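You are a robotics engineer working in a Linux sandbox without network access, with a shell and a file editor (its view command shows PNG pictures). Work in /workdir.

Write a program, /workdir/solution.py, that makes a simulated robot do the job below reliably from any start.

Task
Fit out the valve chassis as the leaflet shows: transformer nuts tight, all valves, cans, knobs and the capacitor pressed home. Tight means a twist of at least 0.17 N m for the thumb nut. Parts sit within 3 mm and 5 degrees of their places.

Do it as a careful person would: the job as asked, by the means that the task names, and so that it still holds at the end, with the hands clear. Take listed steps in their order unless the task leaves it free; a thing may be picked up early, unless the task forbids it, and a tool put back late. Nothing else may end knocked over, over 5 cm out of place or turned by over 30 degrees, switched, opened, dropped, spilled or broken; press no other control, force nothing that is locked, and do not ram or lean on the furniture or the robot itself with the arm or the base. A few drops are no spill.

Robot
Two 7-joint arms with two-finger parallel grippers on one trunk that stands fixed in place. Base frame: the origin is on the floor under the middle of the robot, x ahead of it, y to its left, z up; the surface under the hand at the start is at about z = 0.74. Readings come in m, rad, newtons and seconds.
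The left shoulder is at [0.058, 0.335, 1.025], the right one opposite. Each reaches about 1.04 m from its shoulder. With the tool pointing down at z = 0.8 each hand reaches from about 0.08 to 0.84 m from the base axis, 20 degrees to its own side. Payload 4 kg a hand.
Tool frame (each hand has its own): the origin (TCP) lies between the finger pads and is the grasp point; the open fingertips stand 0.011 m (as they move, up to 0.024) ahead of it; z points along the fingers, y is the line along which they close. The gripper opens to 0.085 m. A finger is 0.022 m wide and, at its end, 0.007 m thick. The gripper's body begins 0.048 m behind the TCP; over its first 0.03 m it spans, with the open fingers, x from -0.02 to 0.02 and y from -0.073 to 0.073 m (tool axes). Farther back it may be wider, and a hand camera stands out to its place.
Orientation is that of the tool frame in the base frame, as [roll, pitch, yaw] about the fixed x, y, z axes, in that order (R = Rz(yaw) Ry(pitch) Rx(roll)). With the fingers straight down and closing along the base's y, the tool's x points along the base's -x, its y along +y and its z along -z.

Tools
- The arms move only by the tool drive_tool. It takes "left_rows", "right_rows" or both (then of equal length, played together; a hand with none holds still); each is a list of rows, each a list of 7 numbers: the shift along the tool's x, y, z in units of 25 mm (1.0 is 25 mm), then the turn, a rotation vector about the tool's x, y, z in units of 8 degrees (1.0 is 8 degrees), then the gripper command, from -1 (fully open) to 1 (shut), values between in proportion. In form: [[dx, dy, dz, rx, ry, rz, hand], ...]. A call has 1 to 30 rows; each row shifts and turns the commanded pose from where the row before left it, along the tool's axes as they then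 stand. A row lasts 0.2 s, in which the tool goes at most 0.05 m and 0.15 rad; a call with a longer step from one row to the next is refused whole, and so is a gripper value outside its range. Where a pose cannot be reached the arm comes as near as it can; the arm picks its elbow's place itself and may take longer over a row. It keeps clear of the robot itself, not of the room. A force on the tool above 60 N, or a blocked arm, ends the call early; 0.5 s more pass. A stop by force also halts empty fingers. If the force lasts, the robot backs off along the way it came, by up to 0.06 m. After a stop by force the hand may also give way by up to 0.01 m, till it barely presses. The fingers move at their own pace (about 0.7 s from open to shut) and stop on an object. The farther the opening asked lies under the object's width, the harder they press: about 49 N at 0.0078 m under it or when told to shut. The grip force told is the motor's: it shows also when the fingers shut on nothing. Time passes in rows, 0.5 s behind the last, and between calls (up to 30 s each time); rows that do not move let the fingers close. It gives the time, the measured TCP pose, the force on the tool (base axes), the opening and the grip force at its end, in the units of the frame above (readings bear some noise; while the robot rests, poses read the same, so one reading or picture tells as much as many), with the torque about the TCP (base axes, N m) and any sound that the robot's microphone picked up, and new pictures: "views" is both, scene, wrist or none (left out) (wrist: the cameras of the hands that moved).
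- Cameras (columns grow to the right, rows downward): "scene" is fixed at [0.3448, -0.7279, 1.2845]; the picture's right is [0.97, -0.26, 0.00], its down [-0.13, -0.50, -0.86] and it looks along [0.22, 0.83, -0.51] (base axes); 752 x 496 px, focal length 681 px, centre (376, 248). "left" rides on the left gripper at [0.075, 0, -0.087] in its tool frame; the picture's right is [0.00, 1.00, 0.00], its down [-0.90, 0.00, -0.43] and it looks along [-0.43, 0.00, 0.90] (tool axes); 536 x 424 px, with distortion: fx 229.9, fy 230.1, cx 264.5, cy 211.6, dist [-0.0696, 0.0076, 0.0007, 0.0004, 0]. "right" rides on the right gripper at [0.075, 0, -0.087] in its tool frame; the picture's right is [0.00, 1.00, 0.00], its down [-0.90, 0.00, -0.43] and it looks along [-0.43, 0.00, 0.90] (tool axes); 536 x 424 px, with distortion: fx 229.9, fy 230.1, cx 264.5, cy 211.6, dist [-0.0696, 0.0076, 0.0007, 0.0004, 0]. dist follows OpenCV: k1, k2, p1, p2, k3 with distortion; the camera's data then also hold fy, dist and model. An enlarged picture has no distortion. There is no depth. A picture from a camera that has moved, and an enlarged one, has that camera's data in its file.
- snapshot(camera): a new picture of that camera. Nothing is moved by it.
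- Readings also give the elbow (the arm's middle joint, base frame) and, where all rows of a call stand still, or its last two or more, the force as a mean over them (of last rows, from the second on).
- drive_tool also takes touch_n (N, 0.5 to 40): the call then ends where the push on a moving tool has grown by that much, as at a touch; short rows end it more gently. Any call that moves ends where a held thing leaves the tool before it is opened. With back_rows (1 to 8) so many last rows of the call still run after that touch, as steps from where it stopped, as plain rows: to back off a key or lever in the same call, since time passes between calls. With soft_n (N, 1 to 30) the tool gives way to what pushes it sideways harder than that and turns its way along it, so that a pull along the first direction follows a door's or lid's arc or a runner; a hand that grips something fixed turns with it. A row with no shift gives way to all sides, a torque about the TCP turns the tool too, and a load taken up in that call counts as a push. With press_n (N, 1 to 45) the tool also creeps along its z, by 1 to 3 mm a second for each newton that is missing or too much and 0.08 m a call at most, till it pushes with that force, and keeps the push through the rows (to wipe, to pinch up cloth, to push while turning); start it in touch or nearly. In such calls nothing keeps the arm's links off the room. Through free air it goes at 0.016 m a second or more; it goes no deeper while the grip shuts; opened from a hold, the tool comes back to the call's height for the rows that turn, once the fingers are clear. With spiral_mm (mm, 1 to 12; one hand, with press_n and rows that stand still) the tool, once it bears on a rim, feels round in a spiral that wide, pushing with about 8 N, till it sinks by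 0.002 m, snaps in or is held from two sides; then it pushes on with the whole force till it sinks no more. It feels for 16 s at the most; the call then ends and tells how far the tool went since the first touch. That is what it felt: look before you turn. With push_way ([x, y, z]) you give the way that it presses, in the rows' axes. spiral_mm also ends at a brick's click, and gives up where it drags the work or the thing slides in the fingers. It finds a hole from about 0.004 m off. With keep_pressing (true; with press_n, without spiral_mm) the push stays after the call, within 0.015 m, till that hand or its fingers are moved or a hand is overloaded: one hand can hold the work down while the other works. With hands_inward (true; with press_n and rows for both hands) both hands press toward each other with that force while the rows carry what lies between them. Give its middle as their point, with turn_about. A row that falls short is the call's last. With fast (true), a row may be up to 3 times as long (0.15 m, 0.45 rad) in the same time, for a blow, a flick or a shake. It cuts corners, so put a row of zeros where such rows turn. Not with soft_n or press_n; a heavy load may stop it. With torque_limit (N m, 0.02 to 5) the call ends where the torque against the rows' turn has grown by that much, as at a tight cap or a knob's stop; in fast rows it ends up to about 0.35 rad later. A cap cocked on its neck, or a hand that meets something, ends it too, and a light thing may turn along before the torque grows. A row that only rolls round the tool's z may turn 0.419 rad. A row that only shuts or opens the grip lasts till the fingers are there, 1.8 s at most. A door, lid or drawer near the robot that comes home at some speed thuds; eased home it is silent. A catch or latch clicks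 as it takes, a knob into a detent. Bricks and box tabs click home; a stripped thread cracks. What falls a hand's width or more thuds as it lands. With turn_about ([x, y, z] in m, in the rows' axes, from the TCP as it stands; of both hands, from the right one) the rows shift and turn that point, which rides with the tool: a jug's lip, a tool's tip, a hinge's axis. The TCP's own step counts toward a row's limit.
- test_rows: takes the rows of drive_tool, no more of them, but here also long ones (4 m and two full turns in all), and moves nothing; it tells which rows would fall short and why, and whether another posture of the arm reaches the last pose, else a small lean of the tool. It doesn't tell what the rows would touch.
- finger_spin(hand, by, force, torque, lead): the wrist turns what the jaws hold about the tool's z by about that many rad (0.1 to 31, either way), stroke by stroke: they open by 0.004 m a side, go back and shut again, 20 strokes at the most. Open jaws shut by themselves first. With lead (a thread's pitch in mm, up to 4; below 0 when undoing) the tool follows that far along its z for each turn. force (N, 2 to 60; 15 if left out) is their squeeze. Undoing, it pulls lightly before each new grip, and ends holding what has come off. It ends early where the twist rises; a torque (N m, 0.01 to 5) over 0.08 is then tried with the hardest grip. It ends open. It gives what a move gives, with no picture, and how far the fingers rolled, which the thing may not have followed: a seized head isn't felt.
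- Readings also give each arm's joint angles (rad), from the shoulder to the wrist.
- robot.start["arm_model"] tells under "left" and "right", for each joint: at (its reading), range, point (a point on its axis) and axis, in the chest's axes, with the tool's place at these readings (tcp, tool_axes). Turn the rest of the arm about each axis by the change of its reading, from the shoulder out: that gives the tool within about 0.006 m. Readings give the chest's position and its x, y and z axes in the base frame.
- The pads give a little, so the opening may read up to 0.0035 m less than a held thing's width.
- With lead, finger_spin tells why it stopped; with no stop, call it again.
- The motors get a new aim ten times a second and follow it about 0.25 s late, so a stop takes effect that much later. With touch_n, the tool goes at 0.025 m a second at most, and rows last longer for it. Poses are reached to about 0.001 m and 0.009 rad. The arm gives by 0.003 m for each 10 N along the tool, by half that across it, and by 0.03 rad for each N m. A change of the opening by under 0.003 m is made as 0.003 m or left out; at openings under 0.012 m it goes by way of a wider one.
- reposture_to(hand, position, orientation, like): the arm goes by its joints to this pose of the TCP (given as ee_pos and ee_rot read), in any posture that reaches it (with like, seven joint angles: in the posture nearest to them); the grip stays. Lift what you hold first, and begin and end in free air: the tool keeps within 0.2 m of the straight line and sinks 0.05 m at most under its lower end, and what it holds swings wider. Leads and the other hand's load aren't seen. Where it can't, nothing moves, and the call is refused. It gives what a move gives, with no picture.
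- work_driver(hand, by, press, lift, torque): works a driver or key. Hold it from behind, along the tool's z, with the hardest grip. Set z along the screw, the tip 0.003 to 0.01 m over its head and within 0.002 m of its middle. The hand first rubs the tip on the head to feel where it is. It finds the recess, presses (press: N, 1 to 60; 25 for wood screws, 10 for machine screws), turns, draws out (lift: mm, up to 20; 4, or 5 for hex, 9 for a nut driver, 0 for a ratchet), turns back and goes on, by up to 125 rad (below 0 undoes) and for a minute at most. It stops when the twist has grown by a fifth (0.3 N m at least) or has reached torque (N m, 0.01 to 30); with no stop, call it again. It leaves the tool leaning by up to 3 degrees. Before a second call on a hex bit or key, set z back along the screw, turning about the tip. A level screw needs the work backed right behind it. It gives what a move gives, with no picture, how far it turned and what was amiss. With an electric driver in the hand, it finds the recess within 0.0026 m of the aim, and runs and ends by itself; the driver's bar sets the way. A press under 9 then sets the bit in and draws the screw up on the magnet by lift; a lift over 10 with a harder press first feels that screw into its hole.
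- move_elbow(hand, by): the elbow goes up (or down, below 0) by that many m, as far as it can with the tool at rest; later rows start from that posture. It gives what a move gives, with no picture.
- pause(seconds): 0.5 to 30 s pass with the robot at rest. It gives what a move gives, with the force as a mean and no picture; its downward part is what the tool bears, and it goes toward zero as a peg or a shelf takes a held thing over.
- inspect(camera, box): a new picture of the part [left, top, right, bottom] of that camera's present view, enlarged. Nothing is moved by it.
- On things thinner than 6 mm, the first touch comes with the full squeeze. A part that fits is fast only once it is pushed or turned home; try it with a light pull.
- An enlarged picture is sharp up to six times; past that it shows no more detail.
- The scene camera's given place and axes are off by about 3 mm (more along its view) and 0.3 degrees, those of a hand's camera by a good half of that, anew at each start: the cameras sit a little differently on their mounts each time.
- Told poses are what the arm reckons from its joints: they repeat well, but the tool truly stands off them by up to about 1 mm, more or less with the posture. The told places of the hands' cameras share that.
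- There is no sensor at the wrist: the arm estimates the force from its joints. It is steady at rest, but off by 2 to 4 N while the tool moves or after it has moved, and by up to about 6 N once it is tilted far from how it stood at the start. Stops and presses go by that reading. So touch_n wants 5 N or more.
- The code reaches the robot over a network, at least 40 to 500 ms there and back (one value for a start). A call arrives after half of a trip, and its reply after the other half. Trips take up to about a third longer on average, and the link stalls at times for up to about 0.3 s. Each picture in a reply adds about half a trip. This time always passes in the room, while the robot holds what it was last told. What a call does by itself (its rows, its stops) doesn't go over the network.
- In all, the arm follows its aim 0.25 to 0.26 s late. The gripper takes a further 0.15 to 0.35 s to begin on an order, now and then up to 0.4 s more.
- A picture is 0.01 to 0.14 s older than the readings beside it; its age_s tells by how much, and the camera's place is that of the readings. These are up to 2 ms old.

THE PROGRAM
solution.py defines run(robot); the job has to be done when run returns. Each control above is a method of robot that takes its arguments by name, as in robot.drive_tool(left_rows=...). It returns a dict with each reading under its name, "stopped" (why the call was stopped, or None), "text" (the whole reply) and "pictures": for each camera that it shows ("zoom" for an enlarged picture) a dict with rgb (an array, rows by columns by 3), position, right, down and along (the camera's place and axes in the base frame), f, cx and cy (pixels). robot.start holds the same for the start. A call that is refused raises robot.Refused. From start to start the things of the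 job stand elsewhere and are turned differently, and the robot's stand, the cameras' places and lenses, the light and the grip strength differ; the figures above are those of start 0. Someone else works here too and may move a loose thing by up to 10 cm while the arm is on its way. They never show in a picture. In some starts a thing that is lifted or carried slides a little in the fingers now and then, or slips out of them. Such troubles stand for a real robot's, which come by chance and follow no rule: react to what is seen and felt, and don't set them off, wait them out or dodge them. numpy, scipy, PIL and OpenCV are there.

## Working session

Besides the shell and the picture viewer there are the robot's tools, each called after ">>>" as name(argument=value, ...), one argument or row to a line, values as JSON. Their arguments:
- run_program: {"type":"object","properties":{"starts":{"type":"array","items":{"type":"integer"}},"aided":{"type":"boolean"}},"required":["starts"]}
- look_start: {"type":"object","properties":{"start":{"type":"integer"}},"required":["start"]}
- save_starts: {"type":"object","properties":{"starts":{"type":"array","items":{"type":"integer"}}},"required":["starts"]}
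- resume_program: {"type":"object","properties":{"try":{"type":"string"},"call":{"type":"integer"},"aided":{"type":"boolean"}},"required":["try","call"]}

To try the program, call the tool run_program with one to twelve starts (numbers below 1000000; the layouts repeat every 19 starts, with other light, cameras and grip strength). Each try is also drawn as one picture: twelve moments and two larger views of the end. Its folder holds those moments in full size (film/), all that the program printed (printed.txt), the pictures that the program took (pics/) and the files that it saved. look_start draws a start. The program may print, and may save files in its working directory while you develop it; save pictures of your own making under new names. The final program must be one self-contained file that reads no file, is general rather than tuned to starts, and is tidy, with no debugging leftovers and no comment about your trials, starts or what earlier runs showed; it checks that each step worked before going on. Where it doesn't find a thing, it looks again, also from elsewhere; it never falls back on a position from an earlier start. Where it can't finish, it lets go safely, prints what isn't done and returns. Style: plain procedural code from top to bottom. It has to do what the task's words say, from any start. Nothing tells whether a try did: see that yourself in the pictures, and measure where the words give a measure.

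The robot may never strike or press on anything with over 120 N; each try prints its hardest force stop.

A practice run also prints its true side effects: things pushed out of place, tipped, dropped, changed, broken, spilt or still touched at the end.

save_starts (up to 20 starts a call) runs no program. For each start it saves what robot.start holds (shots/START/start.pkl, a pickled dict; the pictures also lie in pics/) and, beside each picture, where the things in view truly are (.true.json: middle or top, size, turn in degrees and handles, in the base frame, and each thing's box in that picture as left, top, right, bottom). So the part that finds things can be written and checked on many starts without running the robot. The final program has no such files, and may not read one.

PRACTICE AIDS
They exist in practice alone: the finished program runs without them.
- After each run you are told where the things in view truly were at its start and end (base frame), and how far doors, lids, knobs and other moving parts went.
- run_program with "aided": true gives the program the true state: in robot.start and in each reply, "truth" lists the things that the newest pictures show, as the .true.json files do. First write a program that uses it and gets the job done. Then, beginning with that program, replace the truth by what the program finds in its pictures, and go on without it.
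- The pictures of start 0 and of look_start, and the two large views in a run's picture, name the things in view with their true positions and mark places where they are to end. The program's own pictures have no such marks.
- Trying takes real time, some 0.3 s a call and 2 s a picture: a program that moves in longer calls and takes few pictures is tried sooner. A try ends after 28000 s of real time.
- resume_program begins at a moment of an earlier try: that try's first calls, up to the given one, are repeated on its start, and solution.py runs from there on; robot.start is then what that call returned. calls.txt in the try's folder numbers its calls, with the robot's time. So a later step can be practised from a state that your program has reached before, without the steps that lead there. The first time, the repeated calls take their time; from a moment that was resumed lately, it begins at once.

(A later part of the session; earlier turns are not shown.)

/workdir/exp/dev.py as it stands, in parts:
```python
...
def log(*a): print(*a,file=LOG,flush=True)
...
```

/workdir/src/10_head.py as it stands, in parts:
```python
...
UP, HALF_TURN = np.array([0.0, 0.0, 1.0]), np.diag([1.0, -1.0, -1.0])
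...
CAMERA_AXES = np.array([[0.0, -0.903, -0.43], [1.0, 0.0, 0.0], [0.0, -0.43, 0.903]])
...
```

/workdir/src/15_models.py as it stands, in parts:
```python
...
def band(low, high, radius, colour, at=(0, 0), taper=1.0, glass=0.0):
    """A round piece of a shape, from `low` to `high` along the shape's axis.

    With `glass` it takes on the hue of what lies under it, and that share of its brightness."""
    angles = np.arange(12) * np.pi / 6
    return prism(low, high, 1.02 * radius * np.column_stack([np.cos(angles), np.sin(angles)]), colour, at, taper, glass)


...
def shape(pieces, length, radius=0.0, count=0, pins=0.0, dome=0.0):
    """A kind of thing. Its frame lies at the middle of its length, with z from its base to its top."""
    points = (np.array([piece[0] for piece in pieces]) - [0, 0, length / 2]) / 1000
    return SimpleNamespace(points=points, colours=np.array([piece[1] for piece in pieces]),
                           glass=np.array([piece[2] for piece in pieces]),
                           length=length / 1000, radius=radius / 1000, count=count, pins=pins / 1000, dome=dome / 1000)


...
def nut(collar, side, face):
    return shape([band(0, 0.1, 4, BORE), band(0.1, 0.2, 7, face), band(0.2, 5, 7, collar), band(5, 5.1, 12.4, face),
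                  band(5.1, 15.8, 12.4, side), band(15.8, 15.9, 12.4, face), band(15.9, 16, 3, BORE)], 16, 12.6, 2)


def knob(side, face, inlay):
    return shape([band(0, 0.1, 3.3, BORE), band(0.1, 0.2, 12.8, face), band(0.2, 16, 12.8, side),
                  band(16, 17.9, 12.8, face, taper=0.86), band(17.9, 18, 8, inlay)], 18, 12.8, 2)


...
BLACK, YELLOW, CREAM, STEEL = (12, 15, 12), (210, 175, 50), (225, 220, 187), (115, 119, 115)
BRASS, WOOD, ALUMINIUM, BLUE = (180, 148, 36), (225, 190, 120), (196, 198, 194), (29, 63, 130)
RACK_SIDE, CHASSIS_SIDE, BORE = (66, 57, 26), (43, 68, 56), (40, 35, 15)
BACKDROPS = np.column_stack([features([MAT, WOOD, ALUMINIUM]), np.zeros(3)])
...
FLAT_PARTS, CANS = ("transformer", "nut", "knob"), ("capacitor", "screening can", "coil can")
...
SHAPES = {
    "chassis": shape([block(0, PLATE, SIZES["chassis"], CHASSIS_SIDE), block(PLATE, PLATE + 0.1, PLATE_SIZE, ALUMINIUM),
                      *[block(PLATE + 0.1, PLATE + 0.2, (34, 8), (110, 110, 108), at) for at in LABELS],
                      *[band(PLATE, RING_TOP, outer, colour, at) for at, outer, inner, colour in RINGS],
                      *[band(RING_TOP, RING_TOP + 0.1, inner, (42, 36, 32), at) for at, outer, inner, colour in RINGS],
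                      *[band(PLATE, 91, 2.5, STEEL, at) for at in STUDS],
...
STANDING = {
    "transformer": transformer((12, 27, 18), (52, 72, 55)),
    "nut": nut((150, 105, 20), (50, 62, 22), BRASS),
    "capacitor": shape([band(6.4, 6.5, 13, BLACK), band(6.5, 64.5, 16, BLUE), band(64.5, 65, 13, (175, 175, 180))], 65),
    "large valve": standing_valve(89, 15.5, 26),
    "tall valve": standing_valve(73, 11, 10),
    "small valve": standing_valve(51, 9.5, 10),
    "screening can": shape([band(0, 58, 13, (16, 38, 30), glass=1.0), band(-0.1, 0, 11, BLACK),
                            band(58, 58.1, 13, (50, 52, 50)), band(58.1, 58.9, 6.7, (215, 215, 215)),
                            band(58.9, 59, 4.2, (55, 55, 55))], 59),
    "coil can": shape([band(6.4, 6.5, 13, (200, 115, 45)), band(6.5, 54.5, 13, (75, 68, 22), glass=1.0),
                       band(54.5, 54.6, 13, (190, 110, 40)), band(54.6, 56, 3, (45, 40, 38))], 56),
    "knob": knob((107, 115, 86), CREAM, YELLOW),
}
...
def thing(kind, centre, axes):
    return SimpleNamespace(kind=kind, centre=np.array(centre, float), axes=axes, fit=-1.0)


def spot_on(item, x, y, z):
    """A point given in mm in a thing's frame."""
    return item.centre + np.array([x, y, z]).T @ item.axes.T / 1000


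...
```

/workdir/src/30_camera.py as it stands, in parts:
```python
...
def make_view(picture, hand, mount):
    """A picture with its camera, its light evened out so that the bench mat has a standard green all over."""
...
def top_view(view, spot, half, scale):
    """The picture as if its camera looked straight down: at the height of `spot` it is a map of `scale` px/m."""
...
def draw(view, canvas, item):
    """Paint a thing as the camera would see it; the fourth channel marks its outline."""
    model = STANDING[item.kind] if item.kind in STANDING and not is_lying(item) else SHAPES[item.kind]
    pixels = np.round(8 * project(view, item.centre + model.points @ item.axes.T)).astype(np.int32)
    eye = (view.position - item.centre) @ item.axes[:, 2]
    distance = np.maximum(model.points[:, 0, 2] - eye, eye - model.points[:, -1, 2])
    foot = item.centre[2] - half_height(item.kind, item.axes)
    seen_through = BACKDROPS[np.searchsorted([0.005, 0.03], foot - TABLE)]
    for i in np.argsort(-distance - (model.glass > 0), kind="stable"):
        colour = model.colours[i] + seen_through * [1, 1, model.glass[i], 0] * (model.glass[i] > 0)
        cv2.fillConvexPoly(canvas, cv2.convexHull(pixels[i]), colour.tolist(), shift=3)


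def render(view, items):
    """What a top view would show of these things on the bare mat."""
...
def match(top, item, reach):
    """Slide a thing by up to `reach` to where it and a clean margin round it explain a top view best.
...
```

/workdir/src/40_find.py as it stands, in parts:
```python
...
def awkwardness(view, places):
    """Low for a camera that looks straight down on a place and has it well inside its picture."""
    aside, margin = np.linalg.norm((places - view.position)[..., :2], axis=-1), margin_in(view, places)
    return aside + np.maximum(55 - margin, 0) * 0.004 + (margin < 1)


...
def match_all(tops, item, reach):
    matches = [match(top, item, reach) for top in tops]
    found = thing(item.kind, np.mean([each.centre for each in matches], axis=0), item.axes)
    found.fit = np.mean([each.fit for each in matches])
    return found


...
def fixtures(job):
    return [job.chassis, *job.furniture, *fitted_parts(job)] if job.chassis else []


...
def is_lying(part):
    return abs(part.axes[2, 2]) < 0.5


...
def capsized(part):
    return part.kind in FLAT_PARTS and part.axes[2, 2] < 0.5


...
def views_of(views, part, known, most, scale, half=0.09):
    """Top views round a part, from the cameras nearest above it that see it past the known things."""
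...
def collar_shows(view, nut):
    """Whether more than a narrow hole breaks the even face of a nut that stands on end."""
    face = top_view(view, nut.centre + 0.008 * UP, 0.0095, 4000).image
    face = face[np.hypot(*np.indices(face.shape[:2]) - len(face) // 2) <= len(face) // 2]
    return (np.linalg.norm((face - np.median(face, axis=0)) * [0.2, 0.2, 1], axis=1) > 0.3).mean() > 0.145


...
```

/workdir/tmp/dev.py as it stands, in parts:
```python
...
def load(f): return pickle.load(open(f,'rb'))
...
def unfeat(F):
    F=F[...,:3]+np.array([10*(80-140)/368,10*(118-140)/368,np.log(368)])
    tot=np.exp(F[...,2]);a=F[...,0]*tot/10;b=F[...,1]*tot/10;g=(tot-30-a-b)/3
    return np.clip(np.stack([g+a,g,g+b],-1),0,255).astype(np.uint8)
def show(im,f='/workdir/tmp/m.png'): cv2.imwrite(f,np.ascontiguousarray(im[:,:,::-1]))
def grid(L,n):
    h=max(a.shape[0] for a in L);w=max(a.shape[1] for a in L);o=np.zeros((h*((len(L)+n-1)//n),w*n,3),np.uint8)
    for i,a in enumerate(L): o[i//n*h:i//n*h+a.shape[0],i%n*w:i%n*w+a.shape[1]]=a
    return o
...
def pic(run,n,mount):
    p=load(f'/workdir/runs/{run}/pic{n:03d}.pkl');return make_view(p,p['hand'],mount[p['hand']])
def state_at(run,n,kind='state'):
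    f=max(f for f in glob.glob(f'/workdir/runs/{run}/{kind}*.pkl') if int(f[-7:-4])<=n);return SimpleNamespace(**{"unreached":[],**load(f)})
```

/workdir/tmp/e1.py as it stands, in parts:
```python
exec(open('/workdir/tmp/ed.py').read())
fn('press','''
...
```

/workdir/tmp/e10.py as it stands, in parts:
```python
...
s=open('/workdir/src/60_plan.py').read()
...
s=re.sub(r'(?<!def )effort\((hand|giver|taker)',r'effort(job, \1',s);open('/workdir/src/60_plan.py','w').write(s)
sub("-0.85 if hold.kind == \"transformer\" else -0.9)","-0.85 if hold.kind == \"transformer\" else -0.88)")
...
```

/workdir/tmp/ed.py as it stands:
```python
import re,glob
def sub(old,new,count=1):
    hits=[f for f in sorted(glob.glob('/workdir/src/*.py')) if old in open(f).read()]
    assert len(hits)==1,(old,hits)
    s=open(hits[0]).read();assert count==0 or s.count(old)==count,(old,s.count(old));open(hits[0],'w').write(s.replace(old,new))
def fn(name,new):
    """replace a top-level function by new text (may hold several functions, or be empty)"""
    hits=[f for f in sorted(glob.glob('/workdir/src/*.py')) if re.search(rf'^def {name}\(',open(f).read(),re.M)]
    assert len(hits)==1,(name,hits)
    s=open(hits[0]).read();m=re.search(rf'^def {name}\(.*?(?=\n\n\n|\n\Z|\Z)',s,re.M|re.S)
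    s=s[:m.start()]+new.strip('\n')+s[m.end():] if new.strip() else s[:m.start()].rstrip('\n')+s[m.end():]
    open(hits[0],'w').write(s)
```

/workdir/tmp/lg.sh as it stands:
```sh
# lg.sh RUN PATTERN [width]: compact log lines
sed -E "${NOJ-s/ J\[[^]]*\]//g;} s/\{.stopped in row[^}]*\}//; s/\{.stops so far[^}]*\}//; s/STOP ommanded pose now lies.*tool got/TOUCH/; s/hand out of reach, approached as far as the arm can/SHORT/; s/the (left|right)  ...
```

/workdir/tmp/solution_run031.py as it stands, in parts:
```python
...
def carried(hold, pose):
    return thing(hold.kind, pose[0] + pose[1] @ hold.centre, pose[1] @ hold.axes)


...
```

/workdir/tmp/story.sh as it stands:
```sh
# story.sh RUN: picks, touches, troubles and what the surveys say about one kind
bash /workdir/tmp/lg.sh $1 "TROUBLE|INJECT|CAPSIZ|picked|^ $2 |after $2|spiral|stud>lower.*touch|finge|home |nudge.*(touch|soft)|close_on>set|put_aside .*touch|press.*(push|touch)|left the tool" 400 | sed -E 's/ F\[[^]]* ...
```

View /workdir/tmp/m.png

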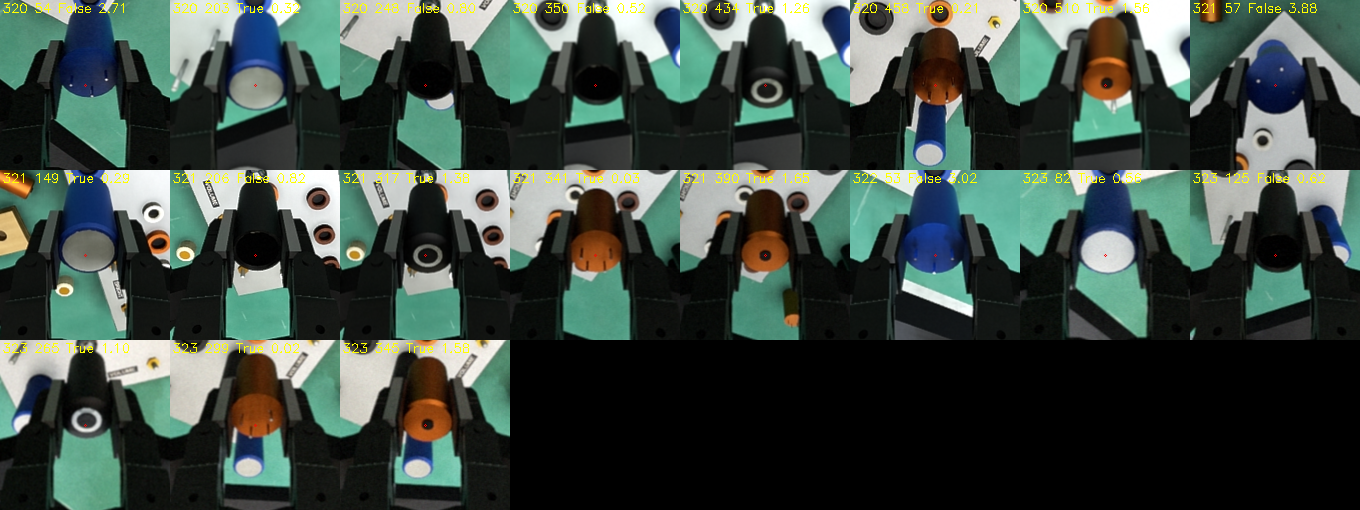

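```bash
cd /workdir; cat > tmp/stand.py <<'E'
exec(open('/workdir/tmp/dev.py').read())
NAME={'smoothing capacitor':'capacitor','copper coil can':'coil can','screening can':'screening can'}
# standing cans that are off their sockets, by the truth of the aided runs
S=[]
for d in sorted(glob.glob('/workdir/runs/03[23]_*')):
    run=d.split('/')[-1]
    for f in sorted(glob.glob(d+'/survey*.pkl')):
        n=int(f[-7:-4]);seen={}
        for k in range(n-50,n+1):
            try: T=load(d+f'/truth{k:03d}.pkl')
            except FileNotFoundError: continue
            for t in T:
                if t['name'] in NAME and (t['tilt']<25 or t['tilt']>155) and t['centre'][2]<.83: seen[t['name'],round(t['centre'][0],2),round(t['centre'][1],2)]=t
        job=load(f)
        for t in seen.values():
            p=thing(NAME[t['name']],t['centre'],np.eye(3) if t['tilt']<90 else HALF_TURN)
            if any(k==p.kind and np.linalg.norm(spot_on(job['chassis'],*pl)-p.centre)<.005 for k,pl in job['fitted']): continue
            got=min(job['loose'],key=lambda q:np.linalg.norm((q.centre-p.centre)[:2]))
            S.append((run,n,p));print(run,n,p.kind,p.centre,t['tilt'],'| found',got.kind,got.centre,got.axes[:,2].round(1),round(got.fit,2))
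pickle.dump(S,open('/workdir/tmp/stand.pkl','wb'))
E
python3 tmp/stand.py; python3 -c "
import pickle;print(pickle.load(open('/workdir/runs/033_start322/truth086.pkl','rb'))[:3])"
```

```text
032_start300 36 screening can [ 0.812 -0.152  0.769] 0 | found screening can [ 0.8117 -0.1523  0.7695] [0. 0. 1.] 0.67
032_start300 112 screening can [ 0.812 -0.152  0.769] 0 | found screening can [ 0.8117 -0.1525  0.7695] [0. 0. 1.] 0.87
032_start300 478 coil can [0.59  0.095 0.816] 0 | found coil can [0.5914 0.0961 0.819 ] [0. 0. 1.] 0.55
032_start304 612 coil can [0.571 0.077 0.821] 180 | found coil can [0.5698 0.0788 0.798 ] [-1.   0.1  0. ] 0.55
032_start304 642 coil can [0.571 0.077 0.821] 180 | found knob [0.8202 0.4279 0.749 ] [0. 0. 1.] 0.9
032_start304 669 coil can [0.571 0.077 0.821] 180 | found knob [0.8199 0.4282 0.749 ] [0. 0. 1.] 0.9
032_start304 705 coil can [0.571 0.077 0.821] 180 | found coil can [0.5689 0.0775 0.819 ] [0. 0. 1.] 0.64
032_start304 743 coil can [0.571 0.077 0.821] 180 | found coil can [0.5681 0.0769 0.819 ] [0. 0. 1.] 0.62
032_start304 780 coil can [0.571 0.077 0.821] 180 | found coil can [0.5693 0.0767 0.819 ] [0. 0. 1.] 0.59
032_start304 817 coil can [0.571 0.077 0.821] 180 | found coil can [0.5687 0.0772 0.819 ] [0. 0. 1.] 0.64
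032_start304 854 coil can [0.571 0.077 0.821] 180 | found coil can [0.5686 0.0778 0.819 ] [0. 0. 1.] 0.64
032_start304 891 coil can [0.571 0.077 0.821] 180 | found coil can [0.5697 0.0766 0.819 ] [0. 0. 1.] 0.62
032_start304 928 coil can [0.571 0.077 0.821] 180 | found coil can [0.5694 0.0789 0.798 ] [-1.   0.1  0. ] 0.54
033_start320 85 capacitor [0.429 0.03  0.773] 180 | found capacitor [0.4224 0.0309 0.7555] [0.9 0.4 0. ] 0.46
033_start320 130 capacitor [0.429 0.03  0.773] 180 | found capacitor [0.4275 0.028  0.7555] [0. 1. 0.] 0.52
033_start320 416 screening can [0.432 0.031 0.769] 180 | found tall valve [ 0.5047 -0.0771  0.751 ] [-0.2 -1.   0. ] 0.77
033_start320 489 screening can [0.432 0.031 0.769] 180 | found tall valve [ 0.5044 -0.0771  0.751 ] [-0.2 -1.   0. ] 0.8
033_start321 272 screening can [ 0.459 -0.03   0.769] 180 | found screening can [ 0.4583 -0.0299  0.7695] [0. 0. 1.] 0.33
033_start321 301 screening can [ 0.459 -0.03   0.769] 180 | found screening can [ 0.4186 -0.0532  0.753 ] [0.7 0.7 0. ] 0.65
033_start321 372 screening can [ 0.459 -0.03   0.769] 180 | found screening can [ 0.4179 -0.0536  0.753 ] [0.7 0.7 0. ] 0.68
033_start322 84 capacitor [ 0.49  -0.18   0.773] 180 | found capacitor [ 0.489  -0.1842  0.7555] [-0.3  1.   0. ] 0.59
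033_start322 125 capacitor [ 0.49  -0.18   0.773] 180 | found capacitor [ 0.4893 -0.1697  0.7555] [-0.8  0.6  0. ] 0.49
033_start322 173 capacitor [ 0.493 -0.185  0.773] 180 | found capacitor [ 0.4942 -0.1899  0.7555] [-0.3  1.   0. ] 0.6
033_start322 217 capacitor [ 0.493 -0.185  0.773] 180 | found capacitor [ 0.4918 -0.1914  0.7555] [-0.3  1.   0. ] 0.59
033_start322 217 capacitor [ 0.493 -0.187  0.773] 180 | found capacitor [ 0.4918 -0.1914  0.7555] [-0.3  1.   0. ] 0.59
033_start322 262 capacitor [ 0.493 -0.188  0.773] 180 | found capacitor [ 0.4976 -0.1945  0.7555] [-0.8  0.6  0. ] 0.48
033_start322 307 capacitor [ 0.493 -0.188  0.773] 180 | found capacitor [ 0.4885 -0.2018  0.7555] [-0.2  1.   0. ] 0.61
033_start322 395 capacitor [ 0.494 -0.189  0.773] 180 | found capacitor [ 0.4985 -0.1947  0.7555] [-0.8  0.6  0. ] 0.48
033_start322 439 capacitor [ 0.488 -0.19   0.773] 180 | found capacitor [ 0.4906 -0.1983  0.7555] [-0.4  0.9  0. ] 0.59
033_start322 484 capacitor [ 0.488 -0.19   0.773] 180 | found capacitor [ 0.4935 -0.1892  0.7555] [-0.3  1.   0. ] 0.59
033_start322 528 capacitor [ 0.494 -0.187  0.773] 180 | found capacitor [ 0.4987 -0.1934  0.7555] [-0.8  0.6  0. ] 0.48
033_start323 191 screening can [ 0.401 -0.028  0.769] 180 | found screening can [ 0.4024 -0.0291  0.7695] [0. 0. 1.] 0.18
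033_start323 220 screening can [ 0.401 -0.028  0.769] 180 | found screening can [ 0.4018 -0.029   0.7695] [0. 0. 1.] 0.15
033_start323 249 screening can [ 0.401 -0.028  0.769] 180 | found small valve [ 0.5579 -0.0641  0.7495] [ 0.9 -0.5  0. ] 0.7
033_start323 330 screening can [ 0.401 -0.028  0.769] 180 | found coil can [ 0.4304 -0.0326  0.768 ] [ 0.  0. -1.] 0.78
[{'name': 'valve chassis', 'centre': [0.558, -0.012, 0.785], 'size': [0.3, 0.16, 0.091], 'yaw': -1.0, 'tilt': 0, 'foot_top_z': [0.74, 0.831]}, {'name': 'mains transformer', 'centre': [0.662, 0.139, 0.758], 'size': [0.052, 0.072, 0.037], 'yaw': -10.0, 'tilt': 0, 'foot_top_z': [0.74, 0.777]}, {'name': 'small valve', 'centre': [0.786, -0.412, 0.749], 'size': [0.019, 0.019, 0.051], 'yaw': -64.0, 'tilt': 91, 'foot_top_z': [0.736, 0.762]}]
```

```bash
cd /workdir; cat > tmp/stand2.py <<'E'
exec(open('/workdir/tmp/dev.py').read())
S=load('/workdir/tmp/stand.pkl')
S+=[('033_start320',489,thing('coil can',[0,0,0],HALF_TURN))]*0
pick_=[s for s in S if (s[0][-3:],s[1]) in [('300',36),('300',478),('304',612),('320',85),('322',84),('322',125),('320',416),('321',272),('323',191)]]
for run,n in (('033_start320',489),('033_start321',372),('033_start323',330)):
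    job=load(f'/workdir/runs/{run}/survey{n:03d}.pkl');pick_+=[(run,n,p) for p in job['loose'] if p.kind=='coil can' and not is_lying(p)]
pickle.dump(pick_,open('/workdir/tmp/stand2.pkl','wb'))
L=[]
for run,n,p in pick_:
    job=SimpleNamespace(**load(f'/workdir/runs/{run}/survey{n:03d}.pkl'))
    tops=views_of(job.views,p,fixtures(job),2,1500,0.055)
    for top in (tops*2)[:2]:
        m=match(top,p,0.005);r=render(top,fixtures(job)+[m])
        a=unfeat(top.image).copy();cv2.putText(a,f"{run[-3:]} {n} {m.fit:.2f}",(2,12),0,.42,(255,255,0),1);L+=[a,unfeat(r)]
show(grid(L,8))
E
python3 tmp/stand2.py
```

```text
(no output)
```

View /workdir/tmp/m.png

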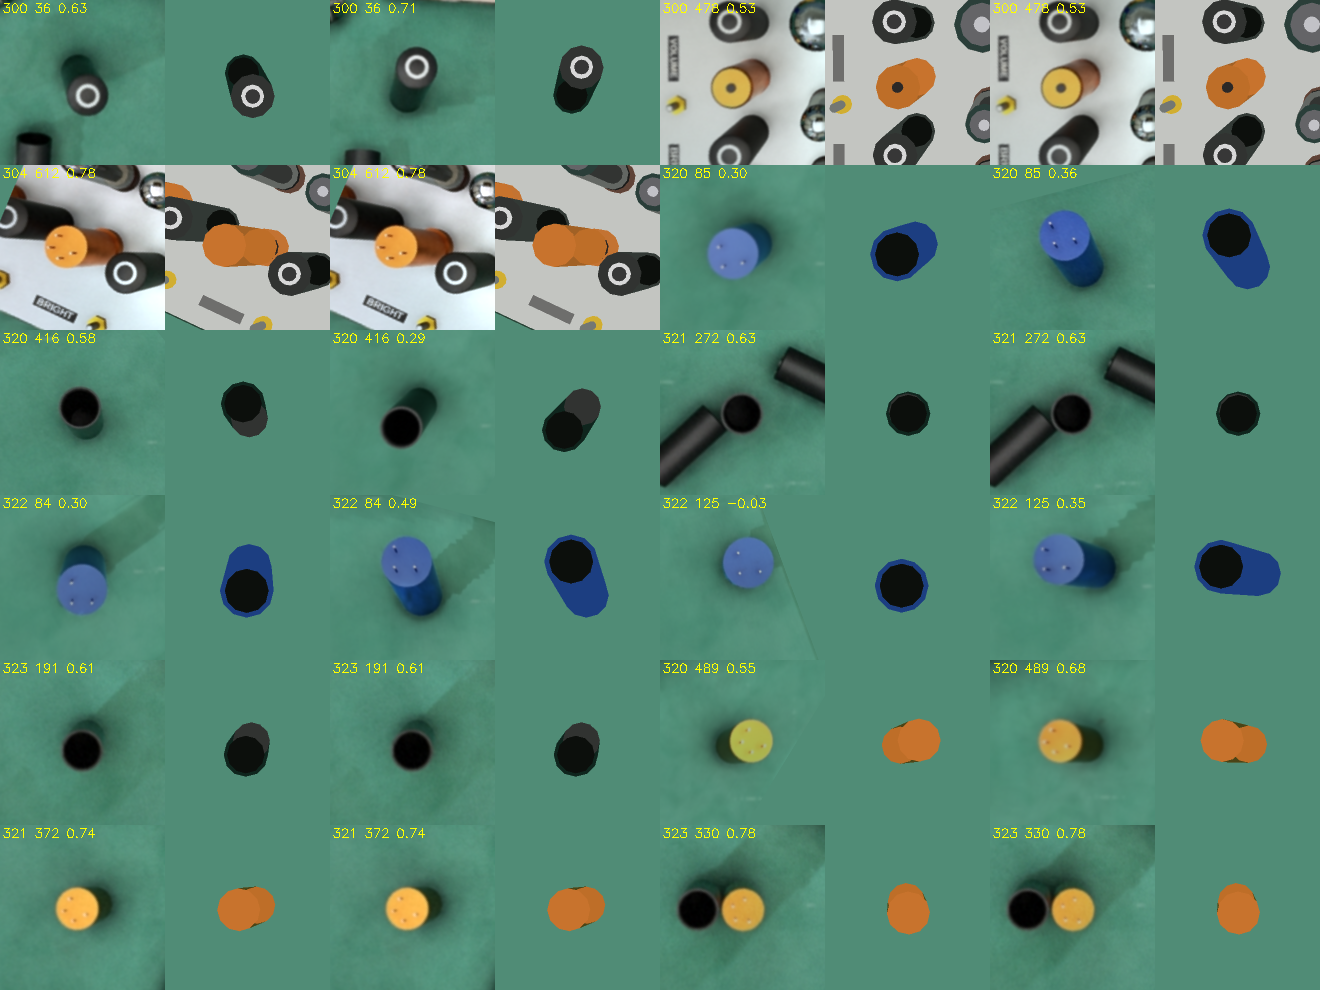

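```bash
cd /workdir; cat > tmp/e2.py <<'E'
exec(open('/workdir/tmp/ed.py').read())
sub('''np.argsort(-distance - (model.glass > 0), kind="stable")''','''np.argsort(-distance - (model.glass * SHAPES[item.kind].dome > 0), kind="stable")''')
sub('''    "capacitor": shape([band(6.4, 6.5, 13, BLACK), band(6.5, 64.5, 16, BLUE), band(64.5, 65, 13, (175, 175, 180))], 65),''',
'''    "capacitor": shape([band(6.4, 6.5, 15.5, (85, 115, 190)), band(6.5, 64.5, 16, (20, 60, 105), glass=0.5),
                        band(64.5, 65, 13, (175, 175, 180))], 65),''')
sub('''band(-0.1, 0, 11, BLACK),''','''band(-0.1, 0, 13, (60, 62, 60)),
                            band(-0.2, -0.1, 11, (5, 6, 5)),''')
sub('(200, 115, 45)','(235, 165, 65)');sub('(190, 110, 40)','(235, 165, 65)');sub('(75, 68, 22)','(40, 52, 26)')
E
python3 tmp/e2.py; cat > tmp/stand3.py <<'E'
exec(open('/workdir/tmp/dev.py').read())
import copy
S=load('/workdir/tmp/stand.pkl')+load('/workdir/tmp/stand2.pkl')[-3:];R={}
for run,n,p in S:
    job=SimpleNamespace(**load(f'/workdir/runs/{run}/survey{n:03d}.pkl'))
    for top in views_of(job.views,p,fixtures(job),2,1500,0.055):
        m=match(top,p,0.004);M=STANDING[p.kind];keep=M.colours.copy(),M.glass.copy()
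        for i in range(len(M.colours)):
            M.colours[:]=[0,0,0,1];M.colours[i,0]=1;M.glass[:]=0
            mask=cv2.erode(render(top,[m])[...,0],np.ones((3,3)))>.99
            if mask.sum()>15: R.setdefault((p.kind,i,p.centre[2]>.8),[]).append(top.image[mask].mean(0))
        M.colours[:],M.glass[:]=keep;R.setdefault((p.kind,'fit',p.centre[2]>.8),[]).append([m.fit]*3)
for k in sorted(R,key=str):
    A=np.array(R[k]);print(k,len(A),np.median(A,0).round(2),A.std(0).round(2),unfeat(np.median(A,0)) if k[1]!='fit' else A[:,0].round(2))
print(BACKDROPS)
E
python3 tmp/stand3.py
```

```text
('capacitor', 'fit', False) 26 [0.88 0.88 0.88] [0.08 0.08 0.08] [0.88 0.9  0.89 0.86 0.84 0.92 0.63 0.64 0.9  0.88 0.84 0.91 0.84 0.92 0.92 0.88 0.75 0.78 0.93 0.89 0.89 0.88 0.71 0.75 0.93 0.88]
('capacitor', 0, False) 26 [ 0.85  2.15 -0.  ] [0.07 0.19 0.05] [ 74 102 159]
('capacitor', 1, False) 21 [-0.44  2.03 -0.74] [0.14 0.42 0.19] [16 52 77]
('coil can', 'fit', False) 4 [0.9 0.9 0.9] [0.06 0.06 0.06] [0.79 0.91 0.93 0.89]
('coil can', 'fit', True) 14 [0.73 0.73 0.73] [0.06 0.06 0.06] [0.75 0.69 0.86 0.74 0.73 0.71 0.86 0.73 0.73 0.71 0.86 0.74 0.75 0.72]
('coil can', 0, False) 4 [ 2.61 -1.34  0.24] [0.49 0.1  0.07] [207 161  70]
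('coil can', 0, True) 13 [ 2.92 -1.27  0.32] [0.22 0.07 0.05] [232 167  73]
('coil can', 1, False) 4 [ 0.31 -0.9  -0.92] [0.15 0.25 0.13] [33 52 30]
('coil can', 1, True) 14 [ 3.55 -0.56 -0.37] [0.32 0.21 0.09] [116  68  38]
('coil can', 2, True) 1 [ 2.42 -1.28  0.21] [0. 0. 0.] [194 158  73]
('coil can', 3, True) 1 [ 2.07 -0.26 -0.25] [0. 0. 0.] [102  89  65]
('screening can', 'fit', False) 16 [0.91 0.91 0.91] [0.04 0.04 0.04] [0.86 0.88 0.88 0.93 0.93 0.94 0.93 0.9  0.9  0.83 0.89 0.93 0.92 0.92 0.91 0.77]
('screening can', 0, False) 15 [-0.45 -0.17 -1.01] [0.14 0.06 0.21] [19 47 37]
('screening can', 1, False) 8 [ 1.23  0.4  -0.47] [0.07 0.05 0.08] [62 71 66]
('screening can', 2, False) 13 [ 1.61  0.58 -2.26] [0.02 0.03 0.11] [2 2 2]
('screening can', 3, False) 3 [ 1.39  0.48 -0.64] [0.03 0.02 0.02] [52 56 54]
('screening can', 4, False) 3 [1.5  0.59 0.6 ] [0.04 0.01 0.01] [207 215 215]
('screening can', 5, False) 3 [ 1.61  0.49 -0.4 ] [0.03 0.02 0.04] [73 73 71]
[[ 0.      0.      0.      0.    ]
 [ 2.2499 -0.6411  0.4287  0.    ]
 [ 1.5981  0.5331  0.5184  0.    ]]
```

```bash
cd /workdir; cat > tmp/e3.py <<'E'
exec(open('/workdir/tmp/ed.py').read())
s=open('/workdir/src/15_models.py').read()
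a=s.index('    "screening can": shape([band(0, 58, 13, (16, 38');b=s.index('    "knob": knob((107')
s=s[:a]+'''    "screening can": shape([band(-0.2, -0.1, 11, (4, 4, 4)), band(-0.1, 0, 13, (62, 71, 66)),
                            band(0, 58, 13, (19, 46, 36), glass=1.0), band(58, 58.1, 13, (51, 54, 52)),
                            band(58.1, 58.9, 6.7, (212, 215, 215)), band(58.9, 59, 4.2, (65, 65, 65))], 59),
    "coil can": shape([band(6.4, 6.5, 13, COPPER), band(6.5, 54.5, 13, (42, 54, 28), glass=1.0),
                       band(54.5, 54.6, 13, COPPER), band(54.6, 56, 3, (80, 72, 58))], 56),
'''+s[b:]
s=s.replace('(85, 115, 190)','(75, 103, 160)').replace('(20, 60, 105), glass=0.5','(16, 52, 80), glass=0.5')
s=s.replace('RACK_SIDE, CHASSIS_SIDE, BORE = (66, 57, 26), (43, 68, 56), (40, 35, 15)','RACK_SIDE, CHASSIS_SIDE, BORE, COPPER = (66, 57, 26), (43, 68, 56), (40, 35, 15), (220, 160, 70)')
open('/workdir/src/15_models.py','w').write(s)
E
python3 tmp/e3.py; cat > tmp/top5.py <<'E'
exec(open('/workdir/tmp/dev.py').read())
D=[]
for f in ('hover','hoverx'):
  for r in load(f'/workdir/tmp/{f}.pkl'):
    kind=r['hold'].kind
    if kind not in CANS: continue
    try: p=load(f"/workdir/runs/{r['run']}/pic{r['n']:03d}.pkl")
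    except FileNotFoundError: continue
    v=make_view(p,r['hand'],r['mount'][r['hand']])
    A=Rotation.from_matrix(np.column_stack([p['right'],p['down'],p['along']])@np.linalg.inv(CAMERA_AXES)).as_matrix();c=carried(r['hold'],(r['tool'],A))
    rev=(r['run'][-3:],r['n']) in [('304',573),('320',54),('320',248),('320',350),('320',458),('321',57),('321',208),('321',206),('321',341),('322',53),('323',125),('323',299)]
    if f=='hoverx': print(r['run'],r['n'],kind,rev)
    D.append((kind,not rev,top_view(v,c.centre+UP*SHAPES[kind].length/2,.0115,2000).image,r['run'],r['n']))
for run,n,p in load('/workdir/tmp/stand.pkl')+load('/workdir/tmp/stand2.pkl')[-3:]:
    job=SimpleNamespace(**load(f'/workdir/runs/{run}/survey{n:03d}.pkl'));v=min(job.views,key=lambda v:awkwardness(v,p.centre))
    m=match_all(views_of(job.views,p,fixtures(job),2,1200),p,.004)
    D.append((p.kind,p.axes[2,2]>0,top_view(v,m.centre+UP*SHAPES[p.kind].length/2,.0115,2000).image,run,-n))
    for k,pl in job.fitted:
        if k in CANS:
            q=spot_on(job.chassis,*pl);v=min(job.views,key=lambda v:awkwardness(v,q));D.append((k,True,top_view(v,q+UP*SHAPES[k].length/2,.0115,2000).image,run,-n))
pickle.dump(D,open('/workdir/tmp/top5.pkl','wb'))
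E
python3 tmp/top5.py | grep screen; cat > tmp/top6.py <<'E'
exec(open('/workdir/tmp/dev.py').read())
D=load('/workdir/tmp/top5.pkl')
radius=np.hypot(*np.indices((27,27))-13)/2
def rep(name,f,kinds=('coil can','screening can')):
    for kind in kinds:
        S=np.array([f(d[2]) for d in D if d[0]==kind]);lab=np.array([d[1] for d in D if d[0]==kind])
        print(name,kind,np.sort(S[lab])[:4].round(2),np.sort(S[~lab])[-4:].round(2))
rep('cap',lambda F:-np.median(F[13:-13,13:-13,1]),['capacitor'])
for b,r,w in product((3,5),(5.0,5.5),(.3,)):
    ring=np.uint8(np.abs(radius-r)<w)
    def f(F):
        F=cv2.blur(F@np.float32([.3,0,1]),(b,b));return (cv2.erode(F,ring)-F)[13:-13,13:-13].max()
    rep((b,r,w),f)
E
python3 tmp/top6.py
```

```text
033_start320 248 screening can True
033_start320 350 screening can True
033_start320 434 screening can False
033_start321 206 screening can True
033_start321 317 screening can False
033_start323 125 screening can True
033_start323 265 screening can False
cap capacitor [-0.84 -0.8  -0.75 -0.72] [-2.1  -2.09 -2.06 -2.02]
(3, 5.0, 0.3) coil can [0.85 0.95 1.02 1.05] [0.07 0.26 0.26 0.28]
(3, 5.0, 0.3) screening can [0.05 0.19 0.21 0.25] [0.06 0.06 0.09 0.16]
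(3, 5.5, 0.3) coil can [0.86 0.95 1.02 1.04] [0.05 0.25 0.26 0.28]
(3, 5.5, 0.3) screening can [0.45 0.56 0.58 0.62] [0.07 0.07 0.1  0.12]
(5, 5.0, 0.3) coil can [0.84 0.93 0.97 1.  ] [0.03 0.15 0.17 0.18]
(5, 5.0, 0.3) screening can [0.3  0.33 0.35 0.37] [0.06 0.09 0.09 0.1 ]
(5, 5.5, 0.3) coil can [0.85 0.91 0.97 0.98] [0.02 0.14 0.17 0.18]
(5, 5.5, 0.3) screening can [0.5  0.54 0.59 0.59] [0.07 0.07 0.09 0.11]
```

```bash
cd /workdir; cat > tmp/e4.py <<'E'
exec(open('/workdir/tmp/ed.py').read())
fn('top_shows','''
def top_shows(view, can):
    """Whether a can on end has its top up: the capacitor's isn't blue, and the others have a ring round a dark spot."""
    face = top_view(view, can.centre + UP * SHAPES[can.kind].length / 2, 0.0115, 2000).image
    if can.kind == "capacitor":
        return np.median(face[13:-13, 13:-13, 1]) < 1.45
    shade = cv2.blur(face @ np.float32([0.3, 0, 1]), (5, 5))
    ring = np.abs(np.hypot(*np.indices((23, 23)) - 11) - 11) < 0.6
    return (cv2.erode(shade, np.uint8(ring)) - shade)[13:-13, 13:-13].max() > 0.33
''')
E
python3 tmp/e4.py; awk 'length>120' src/*.py; cat tmp/evalnew.py; bash tmp/story.sh 032_start311 nut | head -40
```

```text
import sys
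exec(open('/workdir/tmp/hard.py').read().split("if __name__")[0])
def perceive(V,fitted=()):
    job=SimpleNamespace(fitted=list(fitted),mount={h:np.zeros(6) for h in HANDS},furniture=[],loose=[],ghosts=[],chassis=None);t=time.process_time()
    for v in V: remount(v,np.zeros(6))
    locate_chassis(job,V[:18]);find_bench(job,V[:18]);n=[fit_chassis(job,V,r,calibrate=True) for r in (.008,.003)]
    for k in RACK_HOLES:
        r=find_large(V,k,.015,fixtures(job));r2=refine(views_of(V,r,fixtures(job),3,900,.14),r,.006,(1,.5,.25));job.furniture.append(r2);job.note=getattr(job,"note","")+f" r{np.linalg.norm(r.centre-r2.centre)*1000:.1f}"
    job.loose=find_parts(job,V);return job,time.process_time()-t
def report(name,job,t,truth):
    used=[];s='';rev=[]
    for it in truth:
        p=min(job.loose,key=lambda p:np.linalg.norm(p.centre-it.centre));d=np.linalg.norm(p.centre-it.centre)*1000;a=np.degrees(np.arccos(np.clip(p.axes[:,2]@it.axes[:,2],-1,1)));used.append(id(p))
        if p.kind!=it.kind or d>5.5+4*(it.kind in ("capacitor","screening can","coil can")) or 9<a<171 or p.fit<.5: s+=f' | {it.kind} {np.round(it.centre,2)} -> {p.kind} d{d:.0f} a{a:.0f} f{p.fit:.2f}'
        elif a>90 and it.kind not in ("capacitor","screening can","coil can"): rev.append(it.kind[:3])
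    ex=[f'{p.kind} {p.fit:.2f} {np.round(p.centre,2)}' for p in job.loose if id(p) not in used and (p.kind not in('nut','knob') or p.fit<.6 or is_lying(p))]
    print(name,f"t{t:.0f} N{len(job.loose)}",job.note,'rev',*rev,s,'extra' if ex else '',*ex,flush=True)
if __name__=='__main__':
  for a in sys.argv[1:]:
    if a.isdigit(): i=int(a);V,T=survey_views(i);job,t=perceive(V);report(a,job,t,TI[i][1:]);pickle.dump(job,open(f'/workdir/data/world{i}.pkl','wb'))
    else:
        r,n=a.split(':');run=glob.glob(f'/workdir/runs/*{r}')[-1].split('/')[-1];j=state_at(run,int(n),'survey');i=int(run.split('start')[1])%19
        job,t=perceive(j.views,j.fitted);report(a,job,t,TI[i][1:])
 nut [.4232 .4155 .748] ax[0. -0. -1.] fit .87
 nut [.6819 .3898 .748] ax[0. 0. 1.] fit .95
40 83.0 close_on>set_grip 1 L [.7445 .6045 .7692] w.052 g53.4 
 picked left cost 2.8 way 2.2 aside False hold transformer [-0. -0. .0128] ax[-.5 0. -.87]
 home [.4068 .2139 .8142]
46 93.2 seat_transformer>drop_over_stud>lower 14  L [.4078 .2134 .8155] w.052 g53.3 TOUCH 
 after nut [.682 .3896 .748] ax[0. 0. 1.] fit .95
53 104.5 close_on>set_grip 1 L [.6815 .3913 .7655] w.0231 g53.7 
 picked left cost .9 way .0 aside False hold nut [0. 0. .0176] ax[0. 0. -1.]
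 home [.4043 .1955 .8455]
59 112.7 lower 8  L [.4057 .1952 .8512] w.0231 g53.6 TOUCH 
63 179.7 finge 0  L [.4062 .1949 .8526] w.0352 g.0 {fingers rolled: 16.581, strokes: 6}
64 250.7 finge 0  L [.4067 .1946 .8498] w.0352 g.0 {fingers rolled: 15.708, strokes: 6}
66 291.0 finge 0  L [.4065 .1957 .8501] w.0352 g.0 STOP the twist at the wrist rose to the torque asked for {fingers rolled: 5.411, strokes: 4}
 after nut [.4254 .4113 .748] ax[0. -0. -1.] fit .87
74 308.1 close_on>set_grip 1 L [.4215 .4236 .7662] w.0231 g53.8 
 picked left cost 23.8 way 1.8 aside True hold nut [.0035 -0. .0224] ax[.71 -0. .71]
77 317.5 put_aside 9  L [.6699 .4016 .7647] w.0231 g53.4 TOUCH 
!!! TROUBLE the nut had to be tipped over
 nut [.6695 .4204 .7526] ax[.05 -1. 0.] fit .78
 after nut [.6693 .4202 .7526] ax[.03 -1. 0.] fit .78
 after nut [.6697 .4195 .7526] ax[-0. -1. 0.] fit .78
114 378.7 close_on>set_grip 1 L [.6694 .4122 .7678] w.0231 g54.1 
 picked left cost 13.7 way 1.2 aside True hold nut [0. 0. .0176] ax[.87 0. -.5]
117 387.0 put_aside 9  L [.6614 .4298 .7648] w.0231 g54.0 TOUCH 
!!! TROUBLE the nut had to be tipped over
 nut [.6684 .4205 .748] ax[0. 0. 1.] fit .93
 after nut [.669 .4206 .748] ax[0. 0. 1.] fit .93
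152 444.3 close_on>set_grip 1 L [.6687 .4207 .7657] w.0245 g53.3 
 picked left cost 1.0 way .0 aside False hold nut [0. 0. .0176] ax[0. 0. -1.]
 home [.408 .2473 .8457]
158 451.8 lower 7  L [.4088 .247 .8506] w.0231 g53.5 TOUCH 
162 518.4 finge 0  L [.4085 .2473 .8525] w.0352 g.1 {fingers rolled: 16.406, strokes: 6}
163 590.3 finge 0  L [.4088 .247 .8502] w.0352 g.0 {fingers rolled: 15.708, strokes: 6}
164 629.8 finge 0  L [.4089 .2472 .85] w.0352 g.0 STOP the twist at the wrist rose to the torque asked for {fingers rolled: 5.847, strokes: 4}
175 652.3 close_on>set_grip 1 L [.6793 .5191 .7648] w.0308 g53.9 
 picked left cost 1.0 way .0 aside False hold capacitor [.0085 0. .0097] ax[1. -0. -0.] fit -1.00 recv capacitor [-0. 0. .0302] ax[0. 0. -1.] fit -1.0
181 671.2 hand_over>close_on>set_grip 1 R [.61 -.0215 .8406] w.0308 g53.6 
 home [.402 .144 .8506]
191 688.4 press>push 5 {press_n: 35.64} R [.4025 .1428 .8507] w.0308 g53.5 {heard: snap}
```

```bash
cd /workdir; cat > tmp/closefit.py <<'E'
import re,glob,sys
import numpy as np
R={}
for d in sorted(glob.glob('/workdir/runs/0[23]*')):
    if d.split('/')[-1]<'025': continue
    try: L=open(d+'/log.txt').read().split('\n')
    except: continue
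    for l in L:
        m=re.match(r'   (\D+) \[(.*?)\] ax\[(.*?)\] fit (\S+)',l)
        if m:
            p=np.array(m[2].split(),float)
            if p[0]>.89: print(d[-12:],m[1],p,m[4])
E
python3 tmp/closefit.py | awk '!s[$1 $2 $3]++' | cut -c1-100; python3 - <<'E'
import pickle,glob,numpy as np
X=[]
for i in range(19):
    for t in pickle.load(open(f'/workdir/data/survey{i}.pkl','rb'))['truth']:
        X.append((t['centre'][0],i,t['name'],t['centre']))
for x in sorted(X,key=lambda x:-x[0])[:14]: print(x[1:])
E
```

```text
/025_start55 screening can [ 0.8924 -0.2342  0.753 ] 0.78
029_start205 screening can [ 0.9136 -0.1462  0.753 ] 0.74
029_start207 screening can [ 0.8925 -0.2346  0.753 ] 0.70
030_start224 screening can [ 0.9165 -0.1468  0.753 ] 0.72
032_start300 screening can [ 0.913  -0.1458  0.753 ] 0.73
032_start304 coil can [0.9293 0.6511 0.753 ] 0.62
033_start321 screening can [ 0.8932 -0.2336  0.753 ] 0.74
(15, 'screening can', [0.914, -0.147, 0.753])
(17, 'screening can', [0.894, -0.235, 0.753])
(12, 'copper coil can', [0.883, 0.42, 0.753])
(13, 'screening can', [0.869, -0.382, 0.753])
(10, 'copper coil can', [0.862, 0.419, 0.753])
(17, 'mains transformer', [0.856, 0.422, 0.758])
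(7, 'large valve', [0.853, -0.223, 0.755])
(18, 'small valve', [0.853, -0.354, 0.749])
(12, 'copper coil can', [0.852, 0.515, 0.753])
(6, 'mains transformer', [0.846, 0.338, 0.758])
(10, 'large valve', [0.842, -0.218, 0.755])
(12, 'screening can', [0.84, -0.277, 0.753])
(9, 'tall valve', [0.838, -0.3, 0.751])
(5, 'tall valve', [0.831, -0.216, 0.751])
```

```bash
cd /workdir; grep -h "   nut" runs/030_start216/log.txt runs/023_start102/log.txt | head -4; cat > tmp/d1.py <<'E'
exec(open('/workdir/tmp/dev.py').read())
run='032_start311';job=state_at(run,40,'survey');nut=[p for p in job.loose if p.kind=='nut' and capsized(p)][0]
L=[];V=sorted(job.views,key=lambda v:awkwardness(v,nut.centre))[:2]+[pic(run,71,job.mount)]
for v,c in zip(V,[nut.centre]*2+[np.array([.4254,.4113,.748])]):
    L.append(unfeat(top_view(v,c+.008*UP,.04,4000).image));print(collar_shows(v,thing('nut',c,np.eye(3))))
for n in (671,673):
    L.append(cv2.resize(load(f'/workdir/runs/032_start304/pic{n}.pkl')['rgb'],None,fx=.75,fy=.75))
show(grid(L,3))
E
python3 tmp/d1.py; bash tmp/lg.sh 032_start304 . 150 | awk '/STEP 15/{c++} c==3' | head -22
```

```text
   nut [0.4249 0.4162 0.748 ] ax[0. 0. 1.] fit 0.87
   nut [0.6818 0.3915 0.748 ] ax[0. 0. 1.] fit 0.89
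   nut [0.424  0.4153 0.7465] ax[0. 0. 1.] fit 0.86
   nut [0.6823 0.3906 0.7465] ax[0. 0. 1.] fit 0.87
False
False
True
=== STEP 15 coil can call 612 real 1711
613 1428.2 look_at_end>travel 15 L [.4401 .4798 .9806] F[-2.3, -1.3, -1.0] w.06 g.1 R [.4302 .0903 .9053] F[-2.3, -2.0, .0] w.04 g.1 
 before coil can [.5698 .0788 .798] ax[.99 -.13 -0.] fit .55
614 look_at_end>look_closely>look PIC right
 after coil can [.5894 .0849 .798] ax[.97 -.25 -0.] fit .55
!!! TROUBLE there is no room for the fingers round the coil can
615 1437.0 survey>sweep>travel>untangle 13 R [.4394 -.4604 .9988] F[.7, .5, -.3] w.06 g.1 
616 1439.7 survey>sweep>travel 10 L [.3903 .5504 1.0129] F[-1.4, 1.3, .3] w.06 g.2 R [.3676 -.0325 1.0093] F[-.8, -1.7, 1.2] w.06 g.0 
617 survey>sweep>look PIC left
618 survey>sweep>look PIC right
619 1441.7 survey>sweep>travel 5 L [.5613 .5378 1.0102] F[.5, -.4, -2.1] w.06 g.0 R [.5636 -.0283 1.0099] F[-1.7, -1.8, -1.1] w.06 g.1 
620 survey>sweep>look PIC left
621 survey>sweep>look PIC right
622 1444.4 survey>sweep>travel 4 L [.728 .532 1.0043] F[-1.2, -.4, -1.3] w.06 g.1 R [.701 -.0489 .9948] F[-1.1, -.6, 1.1] w.06 g.1 
623 survey>sweep>look PIC left
624 survey>sweep>look PIC right
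625 1446.1 survey>sweep>travel 4 L [.7249 .3858 1.0052] F[-1.3, -.1, -.4] w.06 g.0 R [.7253 -.2203 1.0036] F[-1.2, 1.4, 2.8] w.06 g.0 
626 survey>sweep>look PIC left
627 survey>sweep>look PIC right
628 1448.6 survey>sweep>travel 4 L [.5588 .386 1.0098] F[-.9, .8, -.9] w.06 g.0 R [.5601 -.2173 1.0099] F[-.5, -.6, .8] w.06 g.0 
629 survey>sweep>look PIC left
630 survey>sweep>look PIC right
```

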